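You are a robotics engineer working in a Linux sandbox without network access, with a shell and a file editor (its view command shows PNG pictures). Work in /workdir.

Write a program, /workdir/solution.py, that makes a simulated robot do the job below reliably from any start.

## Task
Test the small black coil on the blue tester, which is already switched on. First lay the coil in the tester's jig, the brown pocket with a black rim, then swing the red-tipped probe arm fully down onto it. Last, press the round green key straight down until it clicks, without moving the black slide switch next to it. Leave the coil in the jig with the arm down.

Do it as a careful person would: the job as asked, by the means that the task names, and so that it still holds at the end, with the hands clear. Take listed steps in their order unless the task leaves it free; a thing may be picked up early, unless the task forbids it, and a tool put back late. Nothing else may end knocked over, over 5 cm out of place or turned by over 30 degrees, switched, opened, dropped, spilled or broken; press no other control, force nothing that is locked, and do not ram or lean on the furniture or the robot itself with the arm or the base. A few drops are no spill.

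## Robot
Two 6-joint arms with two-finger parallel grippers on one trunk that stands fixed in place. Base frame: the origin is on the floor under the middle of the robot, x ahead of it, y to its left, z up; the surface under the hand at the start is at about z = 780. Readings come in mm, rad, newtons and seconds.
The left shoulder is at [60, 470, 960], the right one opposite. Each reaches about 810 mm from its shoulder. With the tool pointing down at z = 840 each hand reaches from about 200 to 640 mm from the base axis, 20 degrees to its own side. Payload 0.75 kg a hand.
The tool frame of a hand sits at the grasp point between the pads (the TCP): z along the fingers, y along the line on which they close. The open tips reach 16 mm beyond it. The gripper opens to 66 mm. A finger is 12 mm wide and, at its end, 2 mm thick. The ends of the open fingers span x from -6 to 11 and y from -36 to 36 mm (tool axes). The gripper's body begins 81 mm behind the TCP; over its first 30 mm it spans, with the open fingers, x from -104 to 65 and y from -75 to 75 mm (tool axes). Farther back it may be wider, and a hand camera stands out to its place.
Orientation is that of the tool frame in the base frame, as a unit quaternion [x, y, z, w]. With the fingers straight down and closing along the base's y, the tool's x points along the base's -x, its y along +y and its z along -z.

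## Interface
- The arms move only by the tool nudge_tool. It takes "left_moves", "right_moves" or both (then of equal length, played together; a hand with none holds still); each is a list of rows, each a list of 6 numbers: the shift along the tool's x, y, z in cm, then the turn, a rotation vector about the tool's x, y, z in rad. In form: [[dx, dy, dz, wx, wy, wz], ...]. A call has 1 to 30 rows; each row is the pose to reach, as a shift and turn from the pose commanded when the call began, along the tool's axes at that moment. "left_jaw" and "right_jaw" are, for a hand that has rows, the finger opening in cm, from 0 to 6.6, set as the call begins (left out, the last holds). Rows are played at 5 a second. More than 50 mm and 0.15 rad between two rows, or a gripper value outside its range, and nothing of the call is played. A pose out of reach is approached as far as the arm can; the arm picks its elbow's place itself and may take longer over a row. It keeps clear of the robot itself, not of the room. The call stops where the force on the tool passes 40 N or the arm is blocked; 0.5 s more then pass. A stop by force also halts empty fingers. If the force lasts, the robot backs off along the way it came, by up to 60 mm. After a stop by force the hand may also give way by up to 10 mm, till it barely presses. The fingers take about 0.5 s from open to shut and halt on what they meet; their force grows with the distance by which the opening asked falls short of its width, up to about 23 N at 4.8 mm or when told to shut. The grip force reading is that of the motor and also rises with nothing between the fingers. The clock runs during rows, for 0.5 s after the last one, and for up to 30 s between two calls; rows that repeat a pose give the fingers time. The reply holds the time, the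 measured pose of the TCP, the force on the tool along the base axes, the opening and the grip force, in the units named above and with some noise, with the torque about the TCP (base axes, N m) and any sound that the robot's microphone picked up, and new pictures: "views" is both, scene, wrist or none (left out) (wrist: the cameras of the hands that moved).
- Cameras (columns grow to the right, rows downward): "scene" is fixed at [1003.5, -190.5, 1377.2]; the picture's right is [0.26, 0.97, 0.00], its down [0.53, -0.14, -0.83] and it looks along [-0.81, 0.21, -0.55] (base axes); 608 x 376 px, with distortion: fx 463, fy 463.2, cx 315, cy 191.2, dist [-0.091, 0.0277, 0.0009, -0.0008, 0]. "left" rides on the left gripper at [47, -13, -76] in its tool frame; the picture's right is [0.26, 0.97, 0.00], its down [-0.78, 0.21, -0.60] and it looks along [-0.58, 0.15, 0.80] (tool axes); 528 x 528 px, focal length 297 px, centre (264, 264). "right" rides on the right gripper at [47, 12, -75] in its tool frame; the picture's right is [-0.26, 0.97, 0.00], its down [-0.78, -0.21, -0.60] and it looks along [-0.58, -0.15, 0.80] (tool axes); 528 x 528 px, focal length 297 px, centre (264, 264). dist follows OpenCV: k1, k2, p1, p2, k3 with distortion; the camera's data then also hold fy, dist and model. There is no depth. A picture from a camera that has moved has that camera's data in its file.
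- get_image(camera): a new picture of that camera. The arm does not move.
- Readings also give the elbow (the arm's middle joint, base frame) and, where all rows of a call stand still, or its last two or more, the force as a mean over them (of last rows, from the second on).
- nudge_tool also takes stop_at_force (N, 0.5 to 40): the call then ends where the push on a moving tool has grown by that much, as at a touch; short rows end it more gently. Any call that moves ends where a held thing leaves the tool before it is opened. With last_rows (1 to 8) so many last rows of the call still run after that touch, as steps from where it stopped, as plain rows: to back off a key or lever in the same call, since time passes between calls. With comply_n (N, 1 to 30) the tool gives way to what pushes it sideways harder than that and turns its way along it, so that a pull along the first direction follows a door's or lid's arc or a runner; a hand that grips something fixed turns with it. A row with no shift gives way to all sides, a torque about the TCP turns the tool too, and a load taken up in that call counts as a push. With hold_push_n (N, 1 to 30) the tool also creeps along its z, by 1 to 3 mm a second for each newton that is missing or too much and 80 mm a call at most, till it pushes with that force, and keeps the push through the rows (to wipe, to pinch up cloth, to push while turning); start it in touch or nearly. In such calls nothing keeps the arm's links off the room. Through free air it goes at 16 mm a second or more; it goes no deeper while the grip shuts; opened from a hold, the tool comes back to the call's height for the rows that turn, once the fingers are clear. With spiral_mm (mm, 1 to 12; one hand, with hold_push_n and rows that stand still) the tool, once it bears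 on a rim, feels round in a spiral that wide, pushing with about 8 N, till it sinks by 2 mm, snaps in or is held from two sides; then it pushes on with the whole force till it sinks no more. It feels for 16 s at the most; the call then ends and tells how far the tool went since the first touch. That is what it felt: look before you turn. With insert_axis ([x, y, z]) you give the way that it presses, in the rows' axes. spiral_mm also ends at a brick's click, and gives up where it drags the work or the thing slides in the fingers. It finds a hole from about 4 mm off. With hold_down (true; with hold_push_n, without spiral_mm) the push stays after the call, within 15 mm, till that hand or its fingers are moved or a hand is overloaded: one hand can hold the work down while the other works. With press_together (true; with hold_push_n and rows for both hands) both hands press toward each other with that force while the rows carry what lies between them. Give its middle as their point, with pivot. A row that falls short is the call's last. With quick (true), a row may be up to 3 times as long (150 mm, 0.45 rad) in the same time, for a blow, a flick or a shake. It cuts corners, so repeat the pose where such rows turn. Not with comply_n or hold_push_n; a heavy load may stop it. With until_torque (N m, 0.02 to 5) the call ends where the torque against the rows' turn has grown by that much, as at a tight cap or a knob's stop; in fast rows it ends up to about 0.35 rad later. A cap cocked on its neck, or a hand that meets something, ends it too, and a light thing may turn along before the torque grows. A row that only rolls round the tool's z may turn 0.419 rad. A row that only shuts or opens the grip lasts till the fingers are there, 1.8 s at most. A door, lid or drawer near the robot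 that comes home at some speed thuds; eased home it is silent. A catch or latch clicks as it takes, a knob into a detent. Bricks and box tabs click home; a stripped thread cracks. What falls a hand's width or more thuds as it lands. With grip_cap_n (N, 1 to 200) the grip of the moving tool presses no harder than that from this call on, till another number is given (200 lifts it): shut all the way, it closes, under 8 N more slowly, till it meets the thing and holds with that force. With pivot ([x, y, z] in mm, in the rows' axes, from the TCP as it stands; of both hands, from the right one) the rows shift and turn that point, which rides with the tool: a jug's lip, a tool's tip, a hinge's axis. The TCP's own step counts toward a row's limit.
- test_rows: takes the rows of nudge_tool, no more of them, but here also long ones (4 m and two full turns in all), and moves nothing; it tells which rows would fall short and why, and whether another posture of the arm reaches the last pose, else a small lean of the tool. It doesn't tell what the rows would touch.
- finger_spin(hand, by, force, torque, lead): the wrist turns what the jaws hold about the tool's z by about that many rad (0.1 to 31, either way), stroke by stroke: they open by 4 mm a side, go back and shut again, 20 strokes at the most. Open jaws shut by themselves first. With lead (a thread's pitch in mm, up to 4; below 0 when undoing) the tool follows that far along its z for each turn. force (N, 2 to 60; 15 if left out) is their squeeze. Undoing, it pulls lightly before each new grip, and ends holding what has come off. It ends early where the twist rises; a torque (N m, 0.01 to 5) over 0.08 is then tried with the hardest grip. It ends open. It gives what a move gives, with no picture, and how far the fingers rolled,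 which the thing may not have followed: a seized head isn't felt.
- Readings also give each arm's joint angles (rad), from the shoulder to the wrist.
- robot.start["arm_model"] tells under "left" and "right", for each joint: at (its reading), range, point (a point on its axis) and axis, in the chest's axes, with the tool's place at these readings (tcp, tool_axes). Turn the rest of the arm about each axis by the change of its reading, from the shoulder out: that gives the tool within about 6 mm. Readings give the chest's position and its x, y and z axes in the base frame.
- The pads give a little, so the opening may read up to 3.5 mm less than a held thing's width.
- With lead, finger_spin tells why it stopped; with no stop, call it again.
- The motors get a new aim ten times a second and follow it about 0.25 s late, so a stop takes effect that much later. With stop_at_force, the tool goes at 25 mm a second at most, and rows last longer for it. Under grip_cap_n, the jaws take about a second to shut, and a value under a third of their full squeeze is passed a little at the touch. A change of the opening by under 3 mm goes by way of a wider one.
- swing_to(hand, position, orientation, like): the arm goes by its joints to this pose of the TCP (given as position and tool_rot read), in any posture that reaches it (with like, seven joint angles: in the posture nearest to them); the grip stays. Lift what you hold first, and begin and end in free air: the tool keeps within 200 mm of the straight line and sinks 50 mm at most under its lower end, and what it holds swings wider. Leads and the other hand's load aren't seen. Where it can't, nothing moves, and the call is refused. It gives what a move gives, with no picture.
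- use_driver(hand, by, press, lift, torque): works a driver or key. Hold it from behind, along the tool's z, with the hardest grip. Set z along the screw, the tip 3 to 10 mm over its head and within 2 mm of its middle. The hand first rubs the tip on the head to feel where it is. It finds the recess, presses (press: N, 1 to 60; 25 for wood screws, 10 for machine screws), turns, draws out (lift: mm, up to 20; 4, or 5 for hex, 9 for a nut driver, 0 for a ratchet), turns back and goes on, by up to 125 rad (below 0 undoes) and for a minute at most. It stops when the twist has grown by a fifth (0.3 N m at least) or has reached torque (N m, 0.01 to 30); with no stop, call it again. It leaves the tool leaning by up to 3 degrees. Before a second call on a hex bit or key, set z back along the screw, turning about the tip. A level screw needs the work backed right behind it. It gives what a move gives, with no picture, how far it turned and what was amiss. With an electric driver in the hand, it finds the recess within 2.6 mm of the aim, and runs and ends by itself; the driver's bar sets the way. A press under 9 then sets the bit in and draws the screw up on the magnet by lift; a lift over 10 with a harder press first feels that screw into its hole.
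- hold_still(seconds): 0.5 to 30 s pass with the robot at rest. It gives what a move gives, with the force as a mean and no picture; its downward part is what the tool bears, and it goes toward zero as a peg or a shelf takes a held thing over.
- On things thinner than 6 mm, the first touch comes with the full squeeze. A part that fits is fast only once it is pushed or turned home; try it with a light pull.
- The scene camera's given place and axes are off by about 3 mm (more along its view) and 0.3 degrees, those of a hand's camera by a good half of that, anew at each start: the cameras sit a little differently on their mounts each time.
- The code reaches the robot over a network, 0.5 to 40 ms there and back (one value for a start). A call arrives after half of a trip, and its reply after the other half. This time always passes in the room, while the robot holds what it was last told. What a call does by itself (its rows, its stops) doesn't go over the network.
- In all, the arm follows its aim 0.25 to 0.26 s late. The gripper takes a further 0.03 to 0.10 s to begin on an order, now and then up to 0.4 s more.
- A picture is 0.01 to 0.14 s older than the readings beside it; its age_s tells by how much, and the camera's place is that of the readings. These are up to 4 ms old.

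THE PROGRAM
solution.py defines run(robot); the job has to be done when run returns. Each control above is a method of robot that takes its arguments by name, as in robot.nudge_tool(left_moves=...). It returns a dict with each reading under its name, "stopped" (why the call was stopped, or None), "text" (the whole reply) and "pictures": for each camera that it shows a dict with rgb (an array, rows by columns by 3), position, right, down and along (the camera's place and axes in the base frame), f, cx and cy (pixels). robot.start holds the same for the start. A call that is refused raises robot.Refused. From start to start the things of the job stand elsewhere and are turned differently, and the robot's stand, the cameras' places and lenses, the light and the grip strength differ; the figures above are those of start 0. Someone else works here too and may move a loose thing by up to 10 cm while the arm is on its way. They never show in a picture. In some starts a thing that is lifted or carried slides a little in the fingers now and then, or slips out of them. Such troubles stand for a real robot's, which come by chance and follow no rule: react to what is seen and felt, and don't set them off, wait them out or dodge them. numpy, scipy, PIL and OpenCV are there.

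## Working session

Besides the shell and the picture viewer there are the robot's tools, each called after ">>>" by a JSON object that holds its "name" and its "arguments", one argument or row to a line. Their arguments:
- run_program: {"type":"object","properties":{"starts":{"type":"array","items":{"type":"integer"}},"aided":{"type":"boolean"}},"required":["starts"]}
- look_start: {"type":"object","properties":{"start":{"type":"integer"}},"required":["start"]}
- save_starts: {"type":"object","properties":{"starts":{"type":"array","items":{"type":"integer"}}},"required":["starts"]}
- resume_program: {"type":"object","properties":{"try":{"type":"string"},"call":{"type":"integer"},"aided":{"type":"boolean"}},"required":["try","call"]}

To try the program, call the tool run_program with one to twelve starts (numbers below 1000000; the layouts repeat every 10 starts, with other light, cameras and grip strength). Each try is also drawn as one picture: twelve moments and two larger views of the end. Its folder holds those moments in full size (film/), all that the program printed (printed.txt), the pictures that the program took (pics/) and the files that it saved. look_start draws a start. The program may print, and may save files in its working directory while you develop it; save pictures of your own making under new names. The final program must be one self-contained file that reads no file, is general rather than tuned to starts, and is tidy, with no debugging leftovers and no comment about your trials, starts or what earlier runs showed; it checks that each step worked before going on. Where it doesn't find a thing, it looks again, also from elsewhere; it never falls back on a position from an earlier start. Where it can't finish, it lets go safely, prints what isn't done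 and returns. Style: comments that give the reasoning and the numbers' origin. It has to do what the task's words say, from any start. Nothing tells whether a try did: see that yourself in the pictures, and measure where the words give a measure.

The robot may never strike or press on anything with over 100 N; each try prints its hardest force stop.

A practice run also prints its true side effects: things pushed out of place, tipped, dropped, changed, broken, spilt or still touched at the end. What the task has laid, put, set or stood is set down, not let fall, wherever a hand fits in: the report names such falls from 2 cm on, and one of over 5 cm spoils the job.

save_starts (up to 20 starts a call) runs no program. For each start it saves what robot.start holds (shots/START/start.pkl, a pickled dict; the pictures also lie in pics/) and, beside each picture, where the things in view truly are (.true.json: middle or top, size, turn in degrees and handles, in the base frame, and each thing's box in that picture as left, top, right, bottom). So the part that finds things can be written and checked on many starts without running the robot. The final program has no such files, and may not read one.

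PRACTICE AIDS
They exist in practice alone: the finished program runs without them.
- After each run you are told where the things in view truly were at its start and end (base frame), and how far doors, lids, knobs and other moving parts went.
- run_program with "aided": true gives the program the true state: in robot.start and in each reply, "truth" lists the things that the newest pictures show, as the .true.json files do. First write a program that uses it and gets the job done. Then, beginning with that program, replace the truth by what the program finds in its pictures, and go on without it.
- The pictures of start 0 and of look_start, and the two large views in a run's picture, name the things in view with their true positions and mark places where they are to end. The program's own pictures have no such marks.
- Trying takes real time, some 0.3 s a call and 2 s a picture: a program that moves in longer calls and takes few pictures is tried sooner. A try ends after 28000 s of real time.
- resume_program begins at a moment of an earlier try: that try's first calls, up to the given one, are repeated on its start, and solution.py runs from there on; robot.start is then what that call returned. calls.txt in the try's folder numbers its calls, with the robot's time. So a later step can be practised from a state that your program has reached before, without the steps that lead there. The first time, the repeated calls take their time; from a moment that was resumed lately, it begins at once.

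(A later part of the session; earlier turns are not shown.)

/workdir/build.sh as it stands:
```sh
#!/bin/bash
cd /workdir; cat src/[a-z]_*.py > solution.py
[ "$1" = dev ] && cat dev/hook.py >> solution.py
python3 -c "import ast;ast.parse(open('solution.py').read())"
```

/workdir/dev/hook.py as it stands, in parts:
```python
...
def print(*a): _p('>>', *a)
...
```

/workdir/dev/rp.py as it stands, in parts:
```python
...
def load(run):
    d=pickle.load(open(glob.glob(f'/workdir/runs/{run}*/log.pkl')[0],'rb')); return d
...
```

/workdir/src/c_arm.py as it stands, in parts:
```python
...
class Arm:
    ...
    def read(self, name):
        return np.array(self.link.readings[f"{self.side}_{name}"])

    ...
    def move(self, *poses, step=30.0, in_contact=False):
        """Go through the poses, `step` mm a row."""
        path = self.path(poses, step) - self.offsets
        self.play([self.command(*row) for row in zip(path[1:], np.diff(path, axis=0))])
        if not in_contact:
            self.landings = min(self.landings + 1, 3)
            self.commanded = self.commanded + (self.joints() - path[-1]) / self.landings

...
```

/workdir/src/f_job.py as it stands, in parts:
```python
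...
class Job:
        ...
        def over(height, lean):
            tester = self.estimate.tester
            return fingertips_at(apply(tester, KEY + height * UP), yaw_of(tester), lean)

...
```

```bash
cd /workdir && cat src/f_job.py
```

```text
# -------------------------------------------------------------------------- the job

# Views that together cover all that the hands reach.
SURVEY = [np.array([x, y, TABLE_Z]) for x, y in (
    (330, -200), (300, 0), (330, 200), (520, 300), (520, 0), (520, -300), (280, -400), (280, 400))]
# The jig leaves the coil 3.5 mm a side along it and 4.5 across, which a picture tells to
# 0.6 mm. The fingers open only on a coil within half of that.
IN_JIG, CENTRED = np.array([4.1, 5.1]), np.array([1.8, 2.5])
RELEASE_OPENING = 34.0  # keeps the fingertips inside the jig's rim
ROUNDS = 16  # the job takes five without setbacks


class Job:
    def __init__(self, robot):
        self.link, self.estimate = Link(robot), Estimate()
        self.arms = [Arm(self.link, side, self.estimate.state[SLOTS[side]])
                     for side in ("left", "right")]
        self.arm = None  # the one that has the table to itself
        self.grip = self.held = None  # how it holds the coil, and the coil's pose in the hand
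        self.trail = []  # the coil's poses since it was taken up
        self.last_seen = []
        self.seated = self.probe_down = self.pressed = False

    def to_do(self):
        """The steps that are not done, in their order."""
        steps = ((self.seated, self.lay_coil, "the coil is not in the jig"),
                 (self.probe_down, self.lower_probe, "the probe arm is not down on the coil"),
                 (self.pressed, self.press_key, "the green key is not pressed"))
        return [(step, lack) for done, step, lack in steps if not done]

    # ---- taking turns and looking

    def nearest(self, point):
        return min(self.arms, key=lambda arm: apart(arm.shoulder, point))

    @property
    def placer(self):
        return self.nearest(self.estimate.seat[:3, 3])

    def look_over(self, arm, point):
        """Give an arm the table, and take a picture of a point from high up."""
        if self.arm is not arm:
            for other in self.arms:
                if other is not arm:
                    other.park()
            self.arm = arm
        if arm.opening < FULL_OPENING - 5:
            arm.grip(FULL_OPENING)
        arm.travel(arm.overview(point))
        return arm.look()

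    def look_over_tester(self, arm):
        """This picture calibrates the arm, so it comes before all else that the arm does."""
        camera = self.look_over(arm, apply(self.estimate.tester, CASE_TOP * UP))
        self.estimate.see_tester(camera)
        return camera

    def take_turn(self, arm):
        if arm is not self.arm or arm not in self.estimate.calibrated:
            self.look_over_tester(arm)

    def find_tester(self):
        self.estimate.find_tester(Camera(self.link.picture("scene")), spread=6)
        for point in SURVEY:
            if self.estimate.tester_known:
                return
            self.estimate.find_tester(self.look_over(self.nearest(point), point), spread=20)
        if not self.estimate.tester_known:
            raise Setback("the tester is nowhere to be seen")

    def find_coil(self):
        """Look at likely places, then all over the table. Gives the coil and the pictures."""
        views, ready = [Camera(self.link.picture("scene"))], None
        likely = [point for point in spot_dark_blocks(views[0])
                  if not within(apply(inverse(self.estimate.tester), point), CASE)][:3]
        for point in self.last_seen + likely + SURVEY:
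            # A leaning hand reaches 620 mm from its shoulder; the one at the jig goes first.
            arm = self.placer if apart(point, self.placer.shoulder) < 620 else self.nearest(point)
            if arm is not ready:
                views.append(self.look_over_tester(arm))
                ready, angle = arm, self.estimate.see_probe(views[-1])
                if angle is not None and angle < PROBE_UP - 15 * DEG:
                    self.swing_probe(PROBE_UP)
                    raise Setback("the probe arm was in the way and had to be raised")
                views.append(self.look_over(arm, apply(self.estimate.tester, FORECOURT)))
            views.append(self.look_over(arm, point))
            coil = self.estimate.find_coil(views[-1])
            if coil is not None:
                self.last_seen = [coil[:3, 3]]
                return coil, views
        raise Setback("the coil is nowhere to be seen")

    # ---- handling the coil

    def pick(self, grip, coil):
        """Take the coil, looking again at each stage of the way down."""
        arm, planned = grip.arm, coil
        self.take_turn(arm)
        arm.grip(GRIP_OPENING)
        arm.travel(arm.drawn_in(raised(gripping(grip, coil), 70)))
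        for height in (25, 0, 0):
            camera = arm.look()
            if on_tester(coil):
                self.estimate.see_tester(camera)
            coil = self.estimate.see_coil(camera, coil, 20)
            if (coil is None or apart(coil[:3, 3], planned[:3, 3]) > 20
                    or abs(wrap(yaw_of(coil) - yaw_of(planned))) > 25 * DEG):
                raise Setback("the coil is no longer where it was")
            arm.settle(raised(gripping(grip, coil), height))
        arm.grip(0)
        if not 18 < arm.opening < 26:  # the block is 23 to 24 mm wide, and the pads give
            raise Setback(f"the fingers shut to {arm.opening:.0f} mm, which is not the coil")
        self.grip, self.held, self.trail = grip, inverse(arm.pose()) @ coil, [coil]
        self.held[1, 3] = 0  # the pads have centred it

    def holding_at(self, coil):
        """The tool's pose that puts the coil's underside there, however it has slid."""
        tool = gripping(self.grip, coil)
        return frame(coil[:3, 3] - (tool @ self.held)[:3, 3]) @ tool

    def check_hold(self):
        """Feel and see whether the coil is still held, and how. Gives the picture."""
        camera = self.arm.look()
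        if self.arm.opening < 15:
            raise Setback("the coil has slipped out of the fingers")
        self.held = see_held(camera, self.held)
        return camera

    def carry(self, *goals):
        way = [pose for first, last in zip([self.trail[-1], *goals], goals)
               for pose in between(first, last)[1:]]
        self.arm.move(*[self.arm.drawn_in(self.holding_at(pose)) for pose in way])
        self.trail += way
        return self.check_hold()

    def set_down(self, coil):
        # 6 mm too far makes sure of the touch; the soft joints turn that into some 5 N.
        self.arm.move(self.holding_at(raised(coil, -6)), step=4, in_contact=True)

    def release(self):
        self.held = None
        self.arm.grip(RELEASE_OPENING)
        self.arm.move(self.arm.drawn_in(raised(self.arm.pose(), 45)), step=12)

    def let_go(self):
        """Free the hand, taking the coil back if it is still held, and raise it clear."""
        arm = self.arm
        if arm is None:
            return
        if self.held is not None and arm.opening < 15:  # it fell about here
            self.last_seen = [at_height(arm.pose() @ self.held, 0)[:3, 3]]
        elif self.held is not None and self.trail:
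            way, self.trail = self.trail, []
            arm.move(*[arm.drawn_in(self.holding_at(pose)) for pose in way[:0:-1]],
                     self.holding_at(raised(way[0], 12)))
            self.set_down(way[0])
        self.held = None
        if 10 < arm.opening < RELEASE_OPENING - 3:  # they are round something
            self.release()
        way = arm.above(arm.pose())
        if way:
            arm.move(*way)

    # ---- step 1

    def lay_coil(self):
        """Carry the coil into the jig, or to where the hand at the jig can take it."""
        coil, views = self.find_coil()
        if on_tester(coil) and self.confirm_seated():
            return
        tester = self.estimate.tester
        plan = Planner(Room(views, tester, coil), tester, self.arms, self.placer).plan(coil)
        note_plan(plan)
        self.pick(plan.grip, coil)
        self.carry(at_height(self.trail[0], plan.height))
        taken = self.held
        self.carry(at_height(plan.goal, plan.height))
        if plan.into_jig:
            # More than half of the block's height out of the pads is too weak a hold.
            if np.linalg.norm(self.held[:3, 3] - taken[:3, 3]) > 6:
                raise Setback("the coil has slid in the fingers")
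            self.insert()
        else:
            self.arm.move(self.holding_at(raised(plan.goal, 12)))
            self.set_down(plan.goal)
            self.release()
            self.last_seen = [plan.goal[:3, 3]]

    def insert(self):
        """Lift the coil over the case and lower it into the jig, aiming by the pictures."""
        arm, estimate = self.arm, self.estimate

        def seat(height):
            return raised(facing(self.grip, estimate.seat, estimate.tester), height)

        camera = self.carry(at_height(self.trail[-1], CARRY_HEIGHTS[1]), seat(26))
        estimate.see_tester(camera)
        for _ in range(6):
            arm.move(self.holding_at(seat(10)), step=6)
            estimate.see_tester(self.check_hold())
            self.set_down(seat(0))
            estimate.see_tester(self.check_hold())
            note_off(apply(inverse(estimate.seat), (arm.pose() @ self.held)[:3, 3]))
            if all(estimate.off_seat(arm.pose() @ self.held) < CENTRED):
                self.release()
                self.last_seen = [estimate.seat[:3, 3]]
                self.see_seated(arm.look())
                return
        raise Setback("the coil does not go into the middle of the jig")

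    def see_seated(self, camera):
        self.estimate.see_tester(camera)
        coil = self.estimate.see_coil(camera, self.estimate.seat, 8)
        # With an end or a side on the rim, it would lean by 5 degrees or more.
        self.seated = (coil is not None and all(self.estimate.off_seat(coil) < IN_JIG)
                       and coil[2, 2] > np.cos(3 * DEG)
                       and abs(wrap(yaw_of(coil) - yaw_of(self.estimate.seat))) < 30 * DEG)
        return self.seated

    def confirm_seated(self):
        """Look into the jig from close by."""
        self.take_turn(self.placer)
        above_jig = self.estimate.seat[:3, 3] + 60 * UP
        self.arm.travel(self.arm.drawn_in(fingertips_at(above_jig, yaw_of(self.estimate.tester), JIG_LEAN)))
        return self.see_seated(self.arm.look())

    # ---- step 2

    def pinching(self, angle, back=0.0):
        """The tool's pose with the pads on the red tip's sides, or `back` mm short of that."""
        # The hand leans back from the raised arm, and stands up as that comes down, so
        # that its body stays clear of the arm. The pads reach 4 mm past the tip's middle.
        tester, lean = self.estimate.tester, 5 * DEG + 45 * DEG * angle / PROBE_UP
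        middle = apply(tester @ probe_pose(angle), np.mean(RED_TIP, axis=1))
        return fingertips_at(middle, yaw_of(tester), lean) @ frame((0, 0, 4 - back))

    def probe_angle(self, camera):
        self.estimate.see_tester(camera)
        angle = self.estimate.see_probe(camera)
        if angle is None:
            raise Setback("the probe arm's red tip is not to be seen")
        return angle

    def approach_probe(self):
        """Wait outside the probe arm's arc, where all of it shows between the fingers."""
        self.take_turn(self.placer)
        self.arm.grip(GRIP_OPENING)
        for guess in (PROBE_UP, PROBE_UP / 2, 0):
            self.arm.travel(self.arm.drawn_in(self.pinching(guess, 70)))
            camera = self.arm.look()
            self.estimate.see_tester(camera)
            angle = self.estimate.see_probe(camera)
            if angle is not None:
                return angle, camera
        raise Setback("the probe arm's red tip is nowhere to be seen")

    def swing_probe(self, goal):
        """Lead the probe arm by its tip to one of its ends; tells whether it stays there."""
        angle, camera = self.approach_probe()
        if goal == 0 and angle > 60 * DEG and not (self.see_seated(camera) or self.confirm_seated()):
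            raise Setback("the coil is no longer in the jig")
        arm = self.arm
        if arm.miss(self.pinching(angle, 70)) > 20:
            arm.travel(arm.drawn_in(self.pinching(angle, 70)))
        arm.settle(self.pinching(angle, 30))
        angle = self.probe_angle(arm.look())
        arm.settle(self.pinching(angle))
        arm.grip(0, cap=6)  # lightly, so that the tip can turn between the pads
        if not 14 < arm.opening < 21:  # the tip is 18 mm wide
            raise Setback(f"the fingers shut to {arm.opening:.0f} mm, which is not the red tip")
        # In rows of 5 degrees, easing home over the last 20, and 3 beyond to be sure.
        onward, short = np.sign(goal - angle), [abs(goal - angle) / DEG]
        while short[-1] > -3:
            short.append(short[-1] - np.clip(short[-1] / 4 - 1, 0.5, 5))
        arm.move(*[self.pinching(goal - onward * degrees * DEG) for degrees in short[1:]],
                 in_contact=True)
        self.release()
        # On a coil that is 3 mm too high it would stop 3 degrees short.
        return abs(self.probe_angle(arm.look()) - goal) < 3 * DEG

    def lower_probe(self):
        self.probe_down = self.swing_probe(0.0)
        if not self.probe_down:
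            raise Setback("the probe arm is not fully down")

    # ---- step 3

    def press_key(self):
        """Press the key with the shut fingertips, deeper step by step, till it clicks."""
        def over(height, lean):
            tester = self.estimate.tester
            return fingertips_at(apply(tester, KEY + height * UP), yaw_of(tester), lean)

        # As upright as the reach allows; the motion is straight down at any lean.
        options = product((0, 10 * DEG, 20 * DEG, 30 * DEG), sorted(self.arms, key=lambda a: a is not self.arm))
        lean, arm = next(((lean, arm) for lean, arm in options
                          if arm.posture(over(20, lean)) is not None), (None, None))
        if arm is None:
            raise Setback("no hand reaches the key")
        self.take_turn(arm)
        arm.grip(GRIP_OPENING)
        arm.travel(arm.drawn_in(over(50, lean)))
        self.estimate.see_tester(arm.look())
        arm.settle(over(18, lean))
        self.estimate.see_tester(arm.look())
        arm.grip(0)
        self.link.heard = ""
        arm.settle(over(6, lean))
        # The key travels 4 mm; the soft joints turn what lies beyond into 1.2 N a mm.
        for depth in range(-1, 16, 2):
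            if "click" not in self.link.heard:
                arm.move(over(-depth, lean), step=1, in_contact=True)
        self.pressed = "click" in self.link.heard
        arm.move(over(20, lean), step=6)
        if not self.pressed:
            raise Setback("the key did not click")


def run(robot):
    job = Job(robot)
    for rounds_left in range(ROUNDS, -1, -1):
        try:
            job.let_go()
            if not job.to_do() or rounds_left == 0:
                for arm in job.arms:
                    arm.park()
                break
            if not job.estimate.tester_known:
                job.find_tester()
            job.to_do()[0][0]()
        except (Setback, robot.Refused) as why:
            print(f"Setback: {why}.")
    for _, lack in job.to_do():
        print(f"Not done: {lack}.")
```

```bash
cd /workdir && ls runs | tail -20 && ls runs/012_start26 runs/012_start26/film runs/012_start26/pics && cat dev/hook.py && cat runs/012_start26/log.txt | head -120
```

```text
007_start3
007_start4
007_start5
007_start7
007_start8
007_start9
008_start2
009_start0
009_start1
010_start10
010_start11
010_start12
010_start13
011_start11
012_start24
012_start25
012_start26
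012_start27
012_start28
012_start29
runs/012_start26:
calls.txt
film
film.png
log.pkl
log.txt
pics
printed.txt
solution.py

runs/012_start26/film:
00_0s.png
01_1s.png
02_14s.png
03_25s.png
04_32s.png
05_43s.png
06_54s.png
07_67s.png
08_81s.png
09_91s.png
10_102s.png
11_114s.png

runs/012_start26/pics:
000_left.json
000_left.png
000_right.json
000_right.png
000_scene.json
000_scene.png
001_scene.json
001_scene.png
002_scene.json
002_scene.png
005_right.json
005_right.png
008_right.json
008_right.png
010_right.json
010_right.png
014_right.json
014_right.png
016_right.json
016_right.png
018_right.json
018_right.png
022_right.json
022_right.png
024_right.json
024_right.png
032_scene.json
032_scene.png
035_left.json
035_left.png
038_left.json
038_left.png
040_left.json
040_left.png
046_left.json
046_left.png
048_left.json
048_left.png
050_left.json
050_left.png
054_left.json
054_left.png
056_left.json
056_left.png
058_left.json
058_left.png
061_left.json
061_left.png
063_left.json
063_left.png
066_left.json
066_left.png
071_left.json
071_left.png
074_left.json
074_left.png
084_left.json
084_left.png
089_left.json
089_left.png
092_left.json
092_left.png


# ---- development hook
import pickle, traceback, builtins
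np.set_printoptions(precision=2, suppress=True, linewidth=170)
_LOG, _NOTES, _TXT = [], [], []
def _p(*a): _TXT.append(' '.join(str(x) for x in a))
def print(*a): _p('>>', *a)
def note(tag, camera, fit, pose=None):
    if tag == 'coil' and fit.share['core'] + fit.share['copper'] < 1.3: return
    _p(f'  [{len(_LOG)}] {tag}', fit.matched, {k: round(float(v), 2) for k, v in fit.share.items() if v},
          '' if pose is None else (pose[:3, 3], turn_vector(pose[:3, :3]) / DEG), fit.state[:1] / DEG if tag == 'probe' else '')
    _NOTES.append((len(_LOG) - 1, tag, dict(pose=camera.pose, mount=getattr(camera, 'mount', None), state=fit.state, obj=pose, share=fit.share)))
def note_plan(p): _p('  PLAN', p.grip.arm.side, round(p.grip.turn / DEG), round(p.grip.lean / DEG), 'h', p.height, 'goal', p.goal[:3, 3], round(yaw_of(p.goal) / DEG), p.into_jig)
def note_off(o): _p('  OFF', o)
_call = Link.call
def _logged(self, control, **a):
    r = _call(self, control, **a); _LOG.append((control, a, r))
    extra = [l for l in r['text'].split('\n') if not l.startswith(('t:', 'left', 'right', 'chest'))] if control != 'get_image' else []
    if extra or r['stopped']: _p(f'  [{len(_LOG)}] !!', r['stopped'], extra)
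    return r
Link.call = _logged
_move = Arm.move
def _mv(self, *poses, **k):
    try: return _move(self, *poses, **k)
    finally: _p(f'  [{len(_LOG)}] t={self.link.readings["t"]} {self.side} to', apply(poses[-1], FINGERTIP).round(0), 'miss', (apply(self.pose(), FINGERTIP) - apply(poses[-1], FINGERTIP)).round(1), 'F', self.read('ft_force'), 'w', self.opening)
Arm.move = _mv
_run = run
def run(robot):
    try: _run(robot)
    except Exception: _p(traceback.format_exc()); builtins.print('EXC', traceback.format_exc()[-300:])
    finally:
        pickle.dump(dict(start=robot.start, log=_LOG, notes=_NOTES), open('log.pkl', 'wb'))
        open('log.txt', 'w').write('\n'.join(_TXT) + '\n')
  [3] t=3.0 left to [ 300.  376. 1020.] miss [-1.2 -0.7  2.1] F [11.1 -4.7  4.4] w 66.1
  [4] t=5.4 right to [ 368.  -13. 1020.] miss [-1.1 -1.  -1.2] F [-0.6 -0.9  4. ] w 66.1
  [5] tester 182 {'panel': 1.0, 'display': 1.0, 'jig': 1.0, 'key': 1.0}  
  [5] probe 42 {'red': 1.0}  [103.73]
  [6] t=6.8 right to [ 268.  -13. 1020.] miss [ 2.3 -0.2 -1.7] F [10.1 21.8  4.7] w 66.1
  [8] t=8.8 right to [ 392. -231. 1020.] miss [0.1 0.8 2.1] F [11.2  9.   0.2] w 66.1
  [9] coil 92 {'black': 1.0, 'brass': 0.74, 'copper': 0.85, 'core': 1.0} (array([ 398.4 , -214.39,  779.99]), array([-0.01, -0.13, -8.19])) 
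  PLAN right 180 0 h 22.0 goal [270.  40. 780.] 96 False
  [11] t=14.5 right to [ 398. -214.  855.] miss [1.7 1.6 0.1] F [3.9 2.2 6. ] w 39.9
  [12] coil 87 {'black': 1.0, 'brass': 0.42, 'copper': 1.0, 'core': 1.0} (array([ 400.13, -211.84,  780.01]), array([-0.34,  0.3 , -7.9 ])) 
  [13] t=16.5 right to [ 400. -212.  811.] miss [0.6 2.  0.5] F [4.4 2.1 6.5] w 39.9
  [14] coil 88 {'black': 0.96, 'brass': 0.47, 'copper': 1.0, 'core': 1.0} (array([ 401.32, -210.7 ,  780.08]), array([-0.5 ,  0.22, -8.16])) 
  [15] t=18.0 right to [ 401. -211.  786.] miss [0.4 1.7 0.6] F [5.2 2.9 5.6] w 39.9
  [16] coil 87 {'black': 0.98, 'brass': 0.33, 'copper': 0.9, 'core': 1.0} (array([ 401.71, -210.01,  780.14]), array([-0.4 ,  0.21, -8.08])) 
  [18] t=20.9 right to [ 401. -210.  807.] miss [-0.2  0.3 -1.2] F [-2.1 -1.8 -8.1] w 22.8
  [19] held 58 {'black': 0.92, 'brass': 0.4, 'copper': 0.9, 'core': 1.0} (array([ 3.21, -0.26, 20.18]), array([   0.26, -179.91,   -1.43])) 
  [20] t=24.6 right to [270.  40. 806.] miss [ 1.8 -2.1 -2.7] F [ -8.9 -25.1   0.4] w 22.8
  [21] held 74 {'black': 0.96, 'brass': 1.0, 'copper': 1.0, 'core': 1.0} (array([ 2.75, -0.97, 24.28]), array([   0.44, -179.11,   -0.24])) 
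  [22] t=25.4 right to [269.  40. 800.] miss [ 1.2 -1.2 -1.5] F [ 9.4 23.  -1.7] w 22.8
  [23] t=26.9 right to [269.  40. 782.] miss [1.7 0.3 6.4] F [ 0.1 -1.  14.6] w 22.8
  [25] t=29.9 right to [272.  39. 832.] miss [ 0.6 -0.6 -5.8] F [-1.3 -4.8 -8.1] w 33.9
  [26] t=32.1 right to [ 253.  -10. 1020.] miss [ 0.1  1.  -1.2] F [-1.7 -2.9 -9.7] w 33.9
  [28] t=34.7 right to [ 300. -376. 1020.] miss [-1.8  0.7  1.3] F [11.8  6.5  4.3] w 33.9
  [29] t=36.6 left to [ 380.  114. 1020.] miss [ 0.7  1.1 -7.5] F [-10.9  12.5  -7.4] w 66.1
  [30] tester 181 {'panel': 1.0, 'display': 1.0, 'jig': 1.0, 'key': 1.0}  
  [30] probe 17 {'red': 0.4}  [37.61]
  [31] t=38.2 left to [ 287.   71. 1020.] miss [ 0.7 -0.3 -2.1] F [-8.3 18.  -7.5] w 66.1
  [33] t=39.1 left to [ 259.   63. 1020.] miss [ 0.6  0.9 -3.7] F [ 10.6 -20.3   4.9] w 66.1
  [34] coil 96 {'black': 1.0, 'brass': 0.69, 'copper': 1.0, 'core': 1.0} (array([273.72,  36.63, 779.97]), array([ 0.02, -0.18, 97.1 ])) 
  PLAN left 270 20 h 22.0 goal [314.93 114.81 780.  ] 90 True
  [37] t=48.7 left to [274.  37. 858.] miss [-0.8  0.8 -0.7] F [ 0.6 -2.5  5.5] w 39.9
  [38] coil 102 {'black': 1.0, 'brass': 0.96, 'copper': 1.0, 'core': 1.0} (array([274.55,  36.24, 779.96]), array([ 0.08, -0.46, 96.07])) 
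  [39] t=50.7 left to [275.  36. 813.] miss [ 0.   0.3 -0.7] F [ 0.9 -3.5  5.3] w 39.9
  [40] coil 102 {'black': 1.0, 'brass': 0.96, 'copper': 1.0, 'core': 1.0} (array([274.73,  35.59, 779.99]), array([ 0.17, -0.24, 96.34])) 
  [41] t=52.0 left to [275.  36. 788.] miss [ 0.9  1.4 -0. ] F [ 1.2 -2.   5.7] w 39.9
  [42] coil 88 {'black': 1.0, 'brass': 0.65, 'copper': 0.8, 'core': 1.0} (array([274.77,  35.12, 780.01]), array([ 0.26, -0.07, 96.41])) 
  [44] t=54.9 left to [275.  35. 809.] miss [ 0.1 -0.9 -2.3] F [-0.8  1.1 -9.2] w 22.4
  [45] held 59 {'black': 1.0, 'brass': 0.89, 'copper': 0.83, 'core': 1.0} (array([ 0.66, -0.02, 21.67]), array([-117.25,  116.67,  -19.84])) 
  [46] t=56.6 left to [315. 115. 808.] miss [-0.6 -0.3 -0.3] F [  6.2 -14.8  -6.2] w 22.4
  [47] held 59 {'black': 1.0, 'brass': 0.89, 'copper': 0.83, 'core': 1.0} (array([ 0.86,  0.03, 21.04]), array([-116.91,  116.74,  -20.41])) 
  [48] t=58.8 left to [406. 114. 854.] miss [-0.2 -1.   1.2] F [-9.9 12.8 -0.6] w 22.4
  [49] held 51 {'black': 0.88, 'brass': 0.44, 'copper': 0.83, 'core': 1.0} (array([ 0.48,  0.23, 22.35]), array([-117.24,  117.03,  -20.02])) 
  [49] tester 104 {'panel': 1.0, 'display': 1.02, 'jig': 0.9, 'key': 1.0}  
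  [50] t=60.1 left to [405. 115. 839.] miss [-0.8  0.2 -1.2] F [ 1.1 -3.1  5.2] w 22.4
  [51] held 52 {'black': 0.91, 'brass': 0.44, 'copper': 0.83, 'core': 1.0} (array([ 0.28,  0.07, 22.81]), array([-117.29,  117.63,  -19.87])) 
  [51] tester 86 {'panel': 1.0, 'display': 1.0, 'jig': 0.87, 'key': 1.0}  
  [52] t=61.6 left to [406. 114. 823.] miss [-1.2  1.1  3.3] F [-8.  10.7  9.6] w 22.4
  [53] held 58 {'black': 0.97, 'brass': 0.88, 'copper': 1.0, 'core': 1.0} (array([ 0.02,  0.4 , 22.62]), array([-117.2 ,  117.  ,  -20.42])) 
  [53] tester 69 {'panel': 1.0, 'display': 0.96, 'jig': 0.84, 'key': 0.67}  
  OFF [ 1.09  1.58 -2.67]
  [55] t=64.8 left to [403. 115. 871.] miss [ 0.5 -0.8 -0.4] F [-0.7 -0.8 -8.9] w 33.6
  [56] tester 120 {'panel': 1.0, 'display': 1.0, 'jig': 0.77, 'key': 1.0}  
  [56] coil 77 {'black': 0.7, 'brass': 0.76, 'copper': 0.95, 'core': 1.0} (array([403.94, 113.16, 821.4 ]), array([-0.67,  0.15, 88.8 ])) 
  [57] t=66.7 left to [ 405.  114. 1020.] miss [ 0.7 -0.5 -0.6] F [-0.2 -2.  -6.6] w 33.6
  [59] t=70.5 left to [434. 114. 979.] miss [0.6 2.2 0.4] F [ 1.5 -1.8  5. ] w 39.5
  [60] tester 110 {'panel': 1.0, 'display': 1.0, 'jig': 0.98}  
  [60] probe 42 {'red': 1.0}  [104.24]
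  [60] tester 109 {'panel': 0.98, 'display': 1.0, 'jig': 0.96}  
  [60] coil 68 {'black': 0.26, 'brass': 0.89, 'copper': 1.0, 'core': 1.0} (array([404.39, 113.09, 821.79]), array([ 0.07,  1.13, 88.45])) 
  [61] t=72.5 left to [465. 114. 954.] miss [-1.2 -1.7  1.4] F [-8.7 11.   0.6] w 39.5
  [62] tester 102 {'panel': 1.0, 'display': 1.0, 'jig': 0.79}  
  [62] probe 42 {'red': 1.0}  [104.48]
  [63] t=74.2 left to [488. 114. 934.] miss [ 0.4 -0.8 -0.2] F [-9.7 10.8  1.5] w 39.5
  [67] t=86.2 left to [371. 114. 842.] miss [ 1.2 -0.2  4.1] F [-12.7  14.4   4.3] w 17.8
  [69] t=89.3 left to [371. 114. 890.] miss [-0.3  0.2 -0.7] F [-2.  -0.5 -7.9] w 33.9
  [70] tester 140 {'panel': 1.0, 'display': 1.0, 'jig': 0.73, 'key': 1.0}  
  [70] probe 41 {'red': 1.0}  [-1.26]
  [71] t=91.3 left to [ 371.  113. 1020.] miss [-0.1 -0.7 -2.7] F [-10.9  11.3  -7.2] w 33.9
  [73] t=95.3 left to [397.  10. 876.] miss [ 1.   1.6 -2.6] F [-5.3  9.1  1.4] w 39.9
  [74] tester 134 {'panel': 1.0, 'display': 1.0, 'jig': 0.69, 'key': 1.0}  
  [75] t=96.8 left to [398.  10. 844.] miss [0.1 0.2 0.6] F [ 2.  -3.9  5.8] w 39.9
  [76] tester 109 {'panel': 1.0, 'display': 1.0, 'jig': 0.67, 'key': 1.0}  
  [78] t=99.6 left to [398.  10. 832.] miss [-0.   0.6 -0. ] F [ 2.6 -4.2  4.9] w 0.0
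  [79] t=101.1 left to [398.  10. 827.] miss [-0.2  0.9  0.9] F [0.5 0.5 6.6] w 0.0
  [80] !! None ['heard: click']
  [80] t=102.4 left to [398.  10. 825.] miss [-0.   0.7  1.8] F [0.2 0.5 7.4] w 0.0
  [81] t=103.8 left to [398.  10. 846.] miss [ 0.1 -0.4 -3.4] F [-0.6  0.  -8. ] w 0.0
  [82] t=105.7 left to [ 374.   46. 1020.] miss [ 0.2 -0.8 -0.3] F [-0.1 -1.5 -7.7] w 0.0
  [84] t=114.0 left to [ 300.  376. 1020.] miss [-2.7  1.7  2.4] F [11.  -4.5  2.6] w 0.0
```

View /workdir/runs/012_start26/film.png

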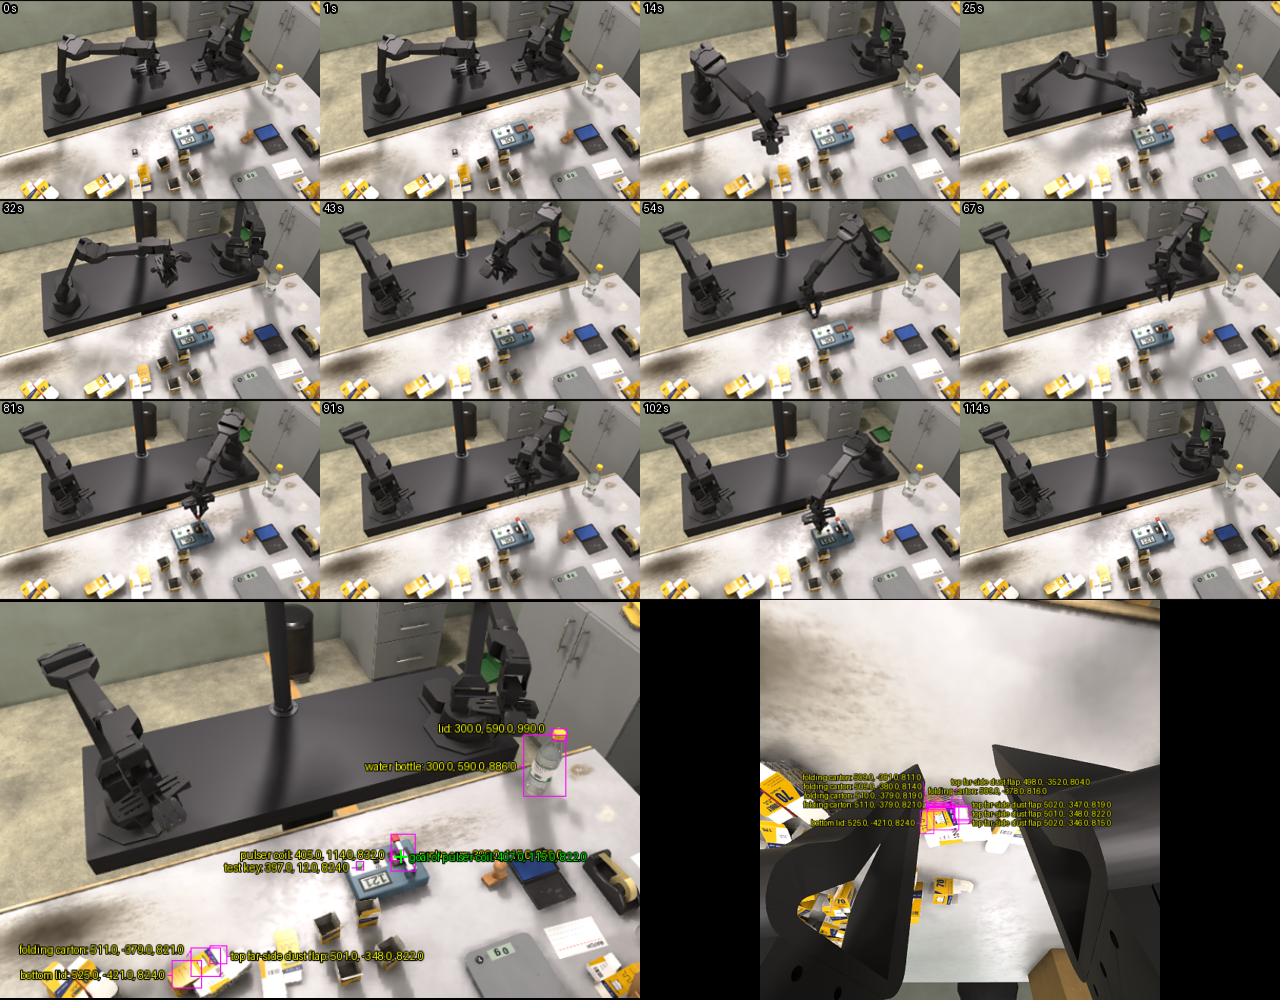

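```bash
cd /workdir && python3 -c "
import cv2,numpy as np
a=cv2.imread('runs/012_start26/film/00_0s.png');b=cv2.imread('runs/012_start26/film/11_114s.png')
print(a.shape)
d=np.clip(np.abs(a.astype(int)-b.astype(int))*4,0,255).astype('uint8')
h,w=a.shape[:2]
crop=lambda im: cv2.resize(im[int(h*.6):, :int(w*.75)],None,fx=2.4,fy=2.4,interpolation=cv2.INTER_CUBIC)
cv2.imwrite('dev/m.png',np.vstack([crop(a),crop(b),crop(d)]))
"; cat runs/012_start26/printed.txt | head -30; python3 - <<'E'
import json,glob
for f in glob.glob('/workdir/shots/6/*.true.json')+glob.glob('/workdir/shots/6/pics/*.true.json'):
    d=json.load(open(f))
    print(f)
    for t in (d if isinstance(d,list) else d.get('things',d)):
        print('  ',{k:v for k,v in t.items() if k in('name','middle','top','size','turn')})
E
```

```text
(400, 640, 3)
/workdir/shots/6/pics/000_scene.true.json
   {'name': 'pulser coil', 'size': [38.0, 24.0, 20.0]}
   {'name': 'tester jig', 'top': [407.0, 115.0, 822.0], 'size': [45.0, 33.0]}
   {'name': 'probe arm'}
   {'name': 'test key'}
   {'name': 'tester switch'}
   {'name': 'coil tester', 'size': [180.0, 120.0, 76.0]}
   {'name': 'rubber stamp', 'size': [62.0, 32.0, 78.0]}
   {'name': 'label-side dust flap'}
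   {'name': 'lid tuck'}
   {'name': 'far-side dust flap'}
   {'name': 'far-side dust flap'}
   {'name': 'lid tuck'}
   {'name': 'label-side dust flap'}
   {'name': 'carton lid'}
   {'name': 'carton lid'}
   {'name': 'open carton', 'size': [45.0, 45.0, 45.0]}
/workdir/shots/6/pics/000_right.true.json
   {'name': 'pulser coil', 'size': [38.0, 24.0, 20.0]}
   {'name': 'tester jig', 'top': [407.0, 115.0, 822.0], 'size': [45.0, 33.0]}
   {'name': 'probe arm'}
   {'name': 'test key'}
   {'name': 'tester switch'}
   {'name': 'coil tester', 'size': [180.0, 120.0, 76.0]}
   {'name': 'rubber stamp', 'size': [62.0, 32.0, 78.0]}
   {'name': 'label-side dust flap'}
   {'name': 'lid tuck'}
   {'name': 'far-side dust flap'}
   {'name': 'far-side dust flap'}
   {'name': 'lid tuck'}
   {'name': 'label-side dust flap'}
   {'name': 'carton lid'}
   {'name': 'carton lid'}
   {'name': 'open carton', 'size': [45.0, 45.0, 45.0]}
/workdir/shots/6/pics/000_left.true.json
   {'name': 'pulser coil', 'size': [38.0, 24.0, 20.0]}
   {'name': 'tester jig', 'top': [407.0, 115.0, 822.0], 'size': [45.0, 33.0]}
   {'name': 'probe arm'}
   {'name': 'test key'}
   {'name': 'tester switch'}
   {'name': 'coil tester', 'size': [180.0, 120.0, 76.0]}
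   {'name': 'rubber stamp', 'size': [62.0, 32.0, 78.0]}
   {'name': 'label-side dust flap'}
   {'name': 'lid tuck'}
   {'name': 'far-side dust flap'}
   {'name': 'far-side dust flap'}
   {'name': 'lid tuck'}
   {'name': 'label-side dust flap'}
   {'name': 'carton lid'}
   {'name': 'carton lid'}
   {'name': 'open carton', 'size': [45.0, 45.0, 45.0]}
```

View /workdir/dev/m.png

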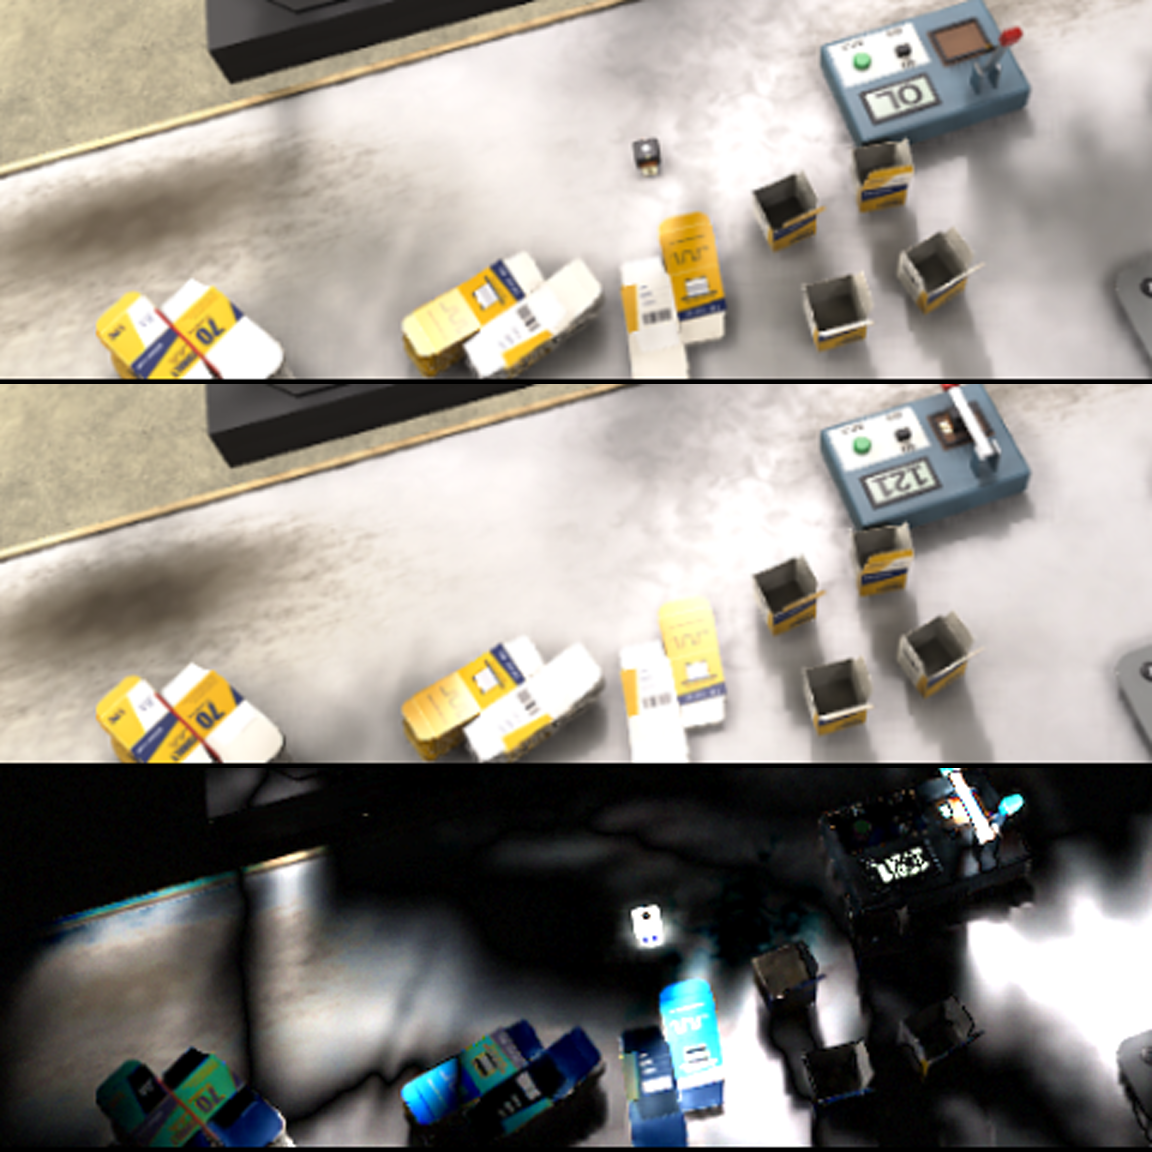

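```bash
cd /workdir && python3 - <<'E'
p='src/f_job.py'
s=open(p).read()
old='''        # The key travels 4 mm; the soft joints turn what lies beyond into 1.2 N a mm.
        for depth in range(-1, 16, 2):
            if "click" not in self.link.heard:
                arm.move(over(-depth, lean), step=1, in_contact=True)
'''
new='''        # The key clicks at 3 mm of its 4, so one more step takes it home. The soft joints
        # turn what lies beyond into 1.2 N a mm.
        for depth in range(-1, 16, 2):
            clicked = "click" in self.link.heard
            arm.move(over(-depth, lean), step=1, in_contact=True)
            if clicked:
                break
'''
assert old in s
open(p,'w').write(s.replace(old,new))
E
./build.sh dev; cat dev/sum.py
```

```text
import sys,glob,re
for p in sorted(glob.glob(f'/workdir/runs/{sys.argv[1]}*/log.txt')):
    L=open(p).read().split('\n'); print('==',p.split('/')[-2])
    out=[]
    for l in L:
        if 'stops so far' in l and 'heard' not in l and 'stopped' not in l: continue
        if re.search(r'>>|!!|PLAN|OFF|Error',l): out.append(re.sub(r' +',' ',l.strip())[:150])
        m=re.search(r"tester (\d+) \{'panel': ([\d.]+), 'display': ([\d.]+)",l)
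        if ' tester ' in l and '>>' not in l and (not m or min(float(m[2]),float(m[3]))<.92): out.append(re.sub(r' +',' ',l.strip())[:60])
    print('   '+' | '.join(out))
    H=[re.search(r'array\(\[([^\]]*)\]',l)[1].split(',') for l in L if ' held ' in l]
    print('   held',' '.join('(%.1f %.1f)'%(float(h[0]),float(h[2])) for h in H))
```

>>> {"name": "run_program", "arguments": {
  "starts": [30,31,32,33,34,35,36,37,38,39,40,41]
}}

```text
start 30: the program ran to its end; ended at 120 s after 85 calls; force stops 0; side effects: none; picture: runs/013_start30/film.png
truly, at the start (base frame, mm): pulser coil middle [469.0, -238.0, 790.0], turned 68.0 degrees; tester jig top [457.0, 115.0, 822.0], turned -90.0 degrees; probe arm middle [526.0, 115.0, 910.0], turned to 105.0 degrees (shut 0.0, open 105.0); test key middle [447.0, 12.0, 824.0], slid to -0.0 (shut 0.0, open 4.0); tester switch middle [450.0, 55.0, 825.0], slid to 16.0 (shut 0.0, open 16.0); coil tester middle [471.0, 70.0, 818.0], turned -90.0 degrees; label-side dust flap middle [566.0, -134.0, 834.0], turned to -11.9 degrees (shut 90.0, open 0.0); far-side dust flap middle [564.0, -87.0, 834.0], turned to -6.1 degrees (shut 90.0, open 0.0); label-side dust flap middle [555.0, -38.0, 834.0], turned to -11.5 degrees (shut 90.0, open 0.0); lid tuck middle [605.0, -106.0, 871.0], turned to 15.3 degrees (shut 90.0, open 0.0); rubber stamp middle [570.0, 320.0, 819.0], turned -82.0 degrees; bottom tuck middle [535.0, -200.0, 789.0], turned to 0.0 degrees (shut 90.0, open 0.0); carton lid middle [595.0, -107.0, 845.0], turned to -24.4 degrees (shut 90.0, open 0.0); lid tuck middle [591.0, -20.0, 873.0], turned to 15.3 degrees (shut 90.0, open 0.0); bottom tuck middle [534.0, -202.0, 786.0],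 turned to 0.0 degrees (shut 90.0, open 0.0); bottom tuck middle [534.0, -203.0, 783.0], turned to 0.0 degrees (shut 90.0, open 0.0)
truly, at the end (base frame, mm): pulser coil middle [458.0, 115.0, 832.0], turned 91.0 degrees; tester jig top [457.0, 115.0, 822.0], turned -90.0 degrees; probe arm middle [449.0, 115.0, 850.0], turned to -0.0 degrees (shut 0.0, open 105.0); test key middle [447.0, 12.0, 824.0], slid to -0.0 (shut 0.0, open 4.0); lid middle [350.0, 590.0, 990.0], turned -90.0 degrees; water bottle middle [350.0, 590.0, 886.0], turned -90.0 degrees; top far-side dust flap middle [551.0, -348.0, 822.0], turned to 9.0 degrees (shut 90.0, open 0.0); top far-side dust flap middle [552.0, -347.0, 819.0], turned to 4.5 degrees (shut 90.0, open 0.0); top far-side dust flap middle [552.0, -346.0, 815.0], turned to -0.0 degrees (shut 90.0, open 0.0); folding carton middle [561.0, -379.0, 821.0], turned 19.0 degrees; folding carton middle [560.0, -379.0, 819.0], turned 16.0 degrees; folding carton middle [559.0, -378.0, 816.0], turned 16.0 degrees; folding carton middle [559.0, -380.0, 814.0], turned 16.0 degrees; folding carton middle [559.0, -381.0, 811.0], turned 18.0 degrees; bottom lid middle [572.0, -421.0, 821.0], turned to -4.5 degrees (shut 90.0, open 0.0); folding carton middle [558.0, -385.0, 800.0], turned 21.0 degrees
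truly, parts that move: probe arm turns from 0 (shut) to 105 (open) degrees: 105 at the start, -0.2 to 105 on the way, -0 at the end; test key slides from 0 (shut) to 4 (open) mm: -0 at the start, -0 to 3.9 on the way, -0 at the end; tester switch slides from 0 (shut) to 16 (open) mm: 16 at the start, 16 to 16 on the way, 16 at the end; label-side dust flap turns from 90 (shut) to 0 (open) degrees: -11.9 at the start, -11.9 to -11.9 on the way, -11.9 at the end; far-side dust flap turns from 90 (shut) to 0 (open) degrees: -6.1 at the start, -14.8 to -6.1 on the way, -14.8 at the end; label-side dust flap turns from 90 (shut) to 0 (open) degrees: -11.5 at the start, -11.5 to -11.5 on the way, -11.5 at the end; lid tuck turns from 90 (shut) to 0 (open) degrees: 15.3 at the start, 15.3 to 15.3 on the way, 15.3 at the end; bottom tuck turns from 90 (shut) to 0 (open) degrees: 0 at the start, 0 to 0 on the way, 0 at the end

start 31: the program ran to its end; ended at 114 s after 71 calls; force stops 0; side effects: none; picture: runs/013_start31/film.png
truly, at the start (base frame, mm): pulser coil middle [277.0, -114.0, 790.0], turned 38.0 degrees; tester jig top [407.0, 65.0, 822.0], turned -90.0 degrees; probe arm middle [476.0, 65.0, 910.0], turned to 105.0 degrees (shut 0.0, open 105.0); test key middle [397.0, -38.0, 824.0], slid to -0.0 (shut 0.0, open 4.0); tester switch middle [400.0, 5.0, 825.0], slid to 16.0 (shut 0.0, open 16.0); lid tuck middle [541.0, -70.0, 873.0], turned to 15.3 degrees (shut 90.0, open 0.0); label-side dust flap middle [505.0, -88.0, 834.0], turned to -11.5 degrees (shut 90.0, open 0.0); far-side dust flap middle [514.0, -137.0, 834.0], turned to -6.1 degrees (shut 90.0, open 0.0); lid tuck middle [555.0, -156.0, 871.0], turned to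 15.3 degrees (shut 90.0, open 0.0); carton lid middle [536.0, -69.0, 847.0], turned to -14.3 degrees (shut 90.0, open 0.0); far-side dust flap middle [515.0, -41.0, 834.0], turned to -14.8 degrees (shut 90.0, open 0.0); label-side dust flap middle [516.0, -184.0, 834.0], turned to -11.9 degrees (shut 90.0, open 0.0); coil tester middle [421.0, 20.0, 818.0], turned -90.0 degrees; carton lid middle [545.0, -157.0, 845.0], turned to -24.4 degrees (shut 90.0, open 0.0); open carton middle [510.0, -65.0, 802.0], turned -99.0 degrees; open carton middle [515.0, -160.0, 802.0], turned -84.0 degrees
truly, at the end (base frame, mm): pulser coil middle [408.0, 64.0, 832.0], turned 89.0 degrees; tester jig top [408.0, 65.0, 822.0], turned -90.0 degrees; probe arm middle [400.0, 65.0, 850.0], turned to -0.0 degrees (shut 0.0, open 105.0); test key middle [397.0, -38.0, 824.0], slid to -0.0 (shut 0.0, open 4.0); lid middle [300.0, 540.0, 990.0], turned -90.0 degrees; water bottle middle [300.0, 540.0, 886.0], turned -90.0 degrees; rubber stamp middle [520.0, 270.0, 819.0], turned -82.0 degrees; ink pad middle [560.0, 380.0, 788.0], turned -90.0 degrees; bottom lid middle [525.0, -479.0, 791.0], turned to 0.0 degrees (shut 90.0, open 0.0); bottom lid middle [521.0, -479.0, 784.0], turned to 0.0 degrees (shut 90.0, open 0.0); bottom lid middle [521.0, -479.0, 781.0], turned to 0.1 degrees (shut 90.0, open 0.0); bottom tuck middle [530.0, -505.0, 784.0], turned to 0.0 degrees (shut 90.0, open 0.0); far-side dust flap middle [514.0, -137.0, 834.0], turned to -6.1 degrees (shut 90.0, open 0.0); open carton middle [515.0, -160.0, 802.0], turned -84.0 degrees; label-side dust flap middle [505.0, -88.0, 834.0], turned to -11.5 degrees (shut 90.0, open 0.0); lid tuck middle [541.0, -70.0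, 873.0], turned to 15.3 degrees (shut 90.0, open 0.0)
truly, parts that move: probe arm turns from 0 (shut) to 105 (open) degrees: 105 at the start, -0.2 to 105 on the way, -0 at the end; test key slides from 0 (shut) to 4 (open) mm: -0 at the start, -0 to 3.9 on the way, -0 at the end; tester switch slides from 0 (shut) to 16 (open) mm: 16 at the start, 16 to 16 on the way, 16 at the end; lid tuck turns from 90 (shut) to 0 (open) degrees: 15.3 at the start, 15.3 to 15.3 on the way, 15.3 at the end; label-side dust flap turns from 90 (shut) to 0 (open) degrees: -11.5 at the start, -11.5 to -11.5 on the way, -11.5 at the end; far-side dust flap turns from 90 (shut) to 0 (open) degrees: -6.1 at the start, -6.1 to -6.1 on the way, -6.1 at the end; lid tuck turns from 90 (shut) to 0 (open) degrees: 15.3 at the start, 15.3 to 15.3 on the way, 15.3 at the end; carton lid turns from 90 (shut) to 0 (open) degrees: -14.3 at the start, -14.3 to -14.3 on the way, -14.3 at the end

start 32: the program ran to its end; ended at 121 s after 86 calls; force stops 0; side effects: none; picture: runs/013_start32/film.png
truly, at the start (base frame, mm): pulser coil middle [277.0, -199.0, 790.0], turned -120.0 degrees; tester jig top [407.0, 115.0, 822.0], turned -90.0 degrees; probe arm middle [476.0, 115.0, 910.0], turned to 105.0 degrees (shut 0.0, open 105.0); test key middle [397.0, 12.0, 824.0], slid to -0.0 (shut 0.0, open 4.0); label-side dust flap middle [516.0, -134.0, 834.0], turned to -11.9 degrees (shut 90.0, open 0.0); far-side dust flap middle [514.0, -87.0, 834.0], turned to -6.1 degrees (shut 90.0, open 0.0); lid tuck middle [555.0, -106.0, 871.0], turned to 15.3 degrees (shut 90.0, open 0.0); label-side dust flap middle [505.0, -38.0, 834.0], turned to -11.5 degrees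 (shut 90.0, open 0.0); tester switch middle [400.0, 55.0, 825.0], slid to 16.0 (shut 0.0, open 16.0); lid tuck middle [541.0, -20.0, 873.0], turned to 15.3 degrees (shut 90.0, open 0.0); carton lid middle [545.0, -107.0, 845.0], turned to -24.4 degrees (shut 90.0, open 0.0); carton lid middle [536.0, -19.0, 847.0], turned to -14.3 degrees (shut 90.0, open 0.0); bottom tuck middle [485.0, -200.0, 789.0], turned to 0.0 degrees (shut 90.0, open 0.0); open carton middle [515.0, -110.0, 802.0], turned -84.0 degrees; bottom tuck middle [484.0, -202.0, 786.0], turned to 0.0 degrees (shut 90.0, open 0.0); far-side dust flap middle [515.0, 9.0, 834.0], turned to -14.8 degrees (shut 90.0, open 0.0)
truly, at the end (base frame, mm): pulser coil middle [409.0, 115.0, 832.0], turned -90.0 degrees; tester jig top [407.0, 115.0, 822.0], turned -90.0 degrees; probe arm middle [399.0, 115.0, 850.0], turned to -0.0 degrees (shut 0.0, open 105.0); test key middle [397.0, 12.0, 824.0], slid to -0.0 (shut 0.0, open 4.0); lid middle [300.0, 590.0, 990.0], turned -90.0 degrees; water bottle middle [300.0, 590.0, 886.0], turned -90.0 degrees; top far-side dust flap middle [501.0, -348.0, 822.0], turned to 9.0 degrees (shut 90.0, open 0.0); top far-side dust flap middle [502.0, -347.0, 819.0], turned to 4.5 degrees (shut 90.0, open 0.0); top far-side dust flap middle [502.0, -346.0, 815.0], turned to -0.0 degrees (shut 90.0, open 0.0); folding carton middle [511.0, -379.0, 821.0], turned 19.0 degrees; folding carton middle [510.0, -379.0, 819.0], turned 16.0 degrees; folding carton middle [509.0, -378.0, 816.0], turned 16.0 degrees; folding carton middle [509.0, -380.0, 814.0], turned 16.0 degrees; top far-side dust flap middle [498.0, -352.0, 804.0], turned to -0.0 degrees (shut 90.0, open 0.0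); folding carton middle [509.0, -381.0, 811.0], turned 18.0 degrees; bottom lid middle [525.0, -421.0, 824.0], turned to -9.0 degrees (shut 90.0, open 0.0)
truly, parts that move: probe arm turns from 0 (shut) to 105 (open) degrees: 105 at the start, -0 to 105 on the way, -0 at the end; test key slides from 0 (shut) to 4 (open) mm: -0 at the start, -0 to 4 on the way, -0 at the end; label-side dust flap turns from 90 (shut) to 0 (open) degrees: -11.9 at the start, -11.9 to -11.9 on the way, -11.9 at the end; far-side dust flap turns from 90 (shut) to 0 (open) degrees: -6.1 at the start, -6.1 to -6.1 on the way, -6.1 at the end; lid tuck turns from 90 (shut) to 0 (open) degrees: 15.3 at the start, 15.3 to 15.3 on the way, 15.3 at the end; label-side dust flap turns from 90 (shut) to 0 (open) degrees: -11.5 at the start, -11.5 to -11.5 on the way, -11.5 at the end; tester switch slides from 0 (shut) to 16 (open) mm: 16 at the start, 16 to 16 on the way, 16 at the end; lid tuck turns from 90 (shut) to 0 (open) degrees: 15.3 at the start, 15.3 to 15.3 on the way, 15.3 at the end

start 33: the program ran to its end; ended at 143 s after 103 calls; force stops 0; side effects: none; picture: runs/013_start33/film.png
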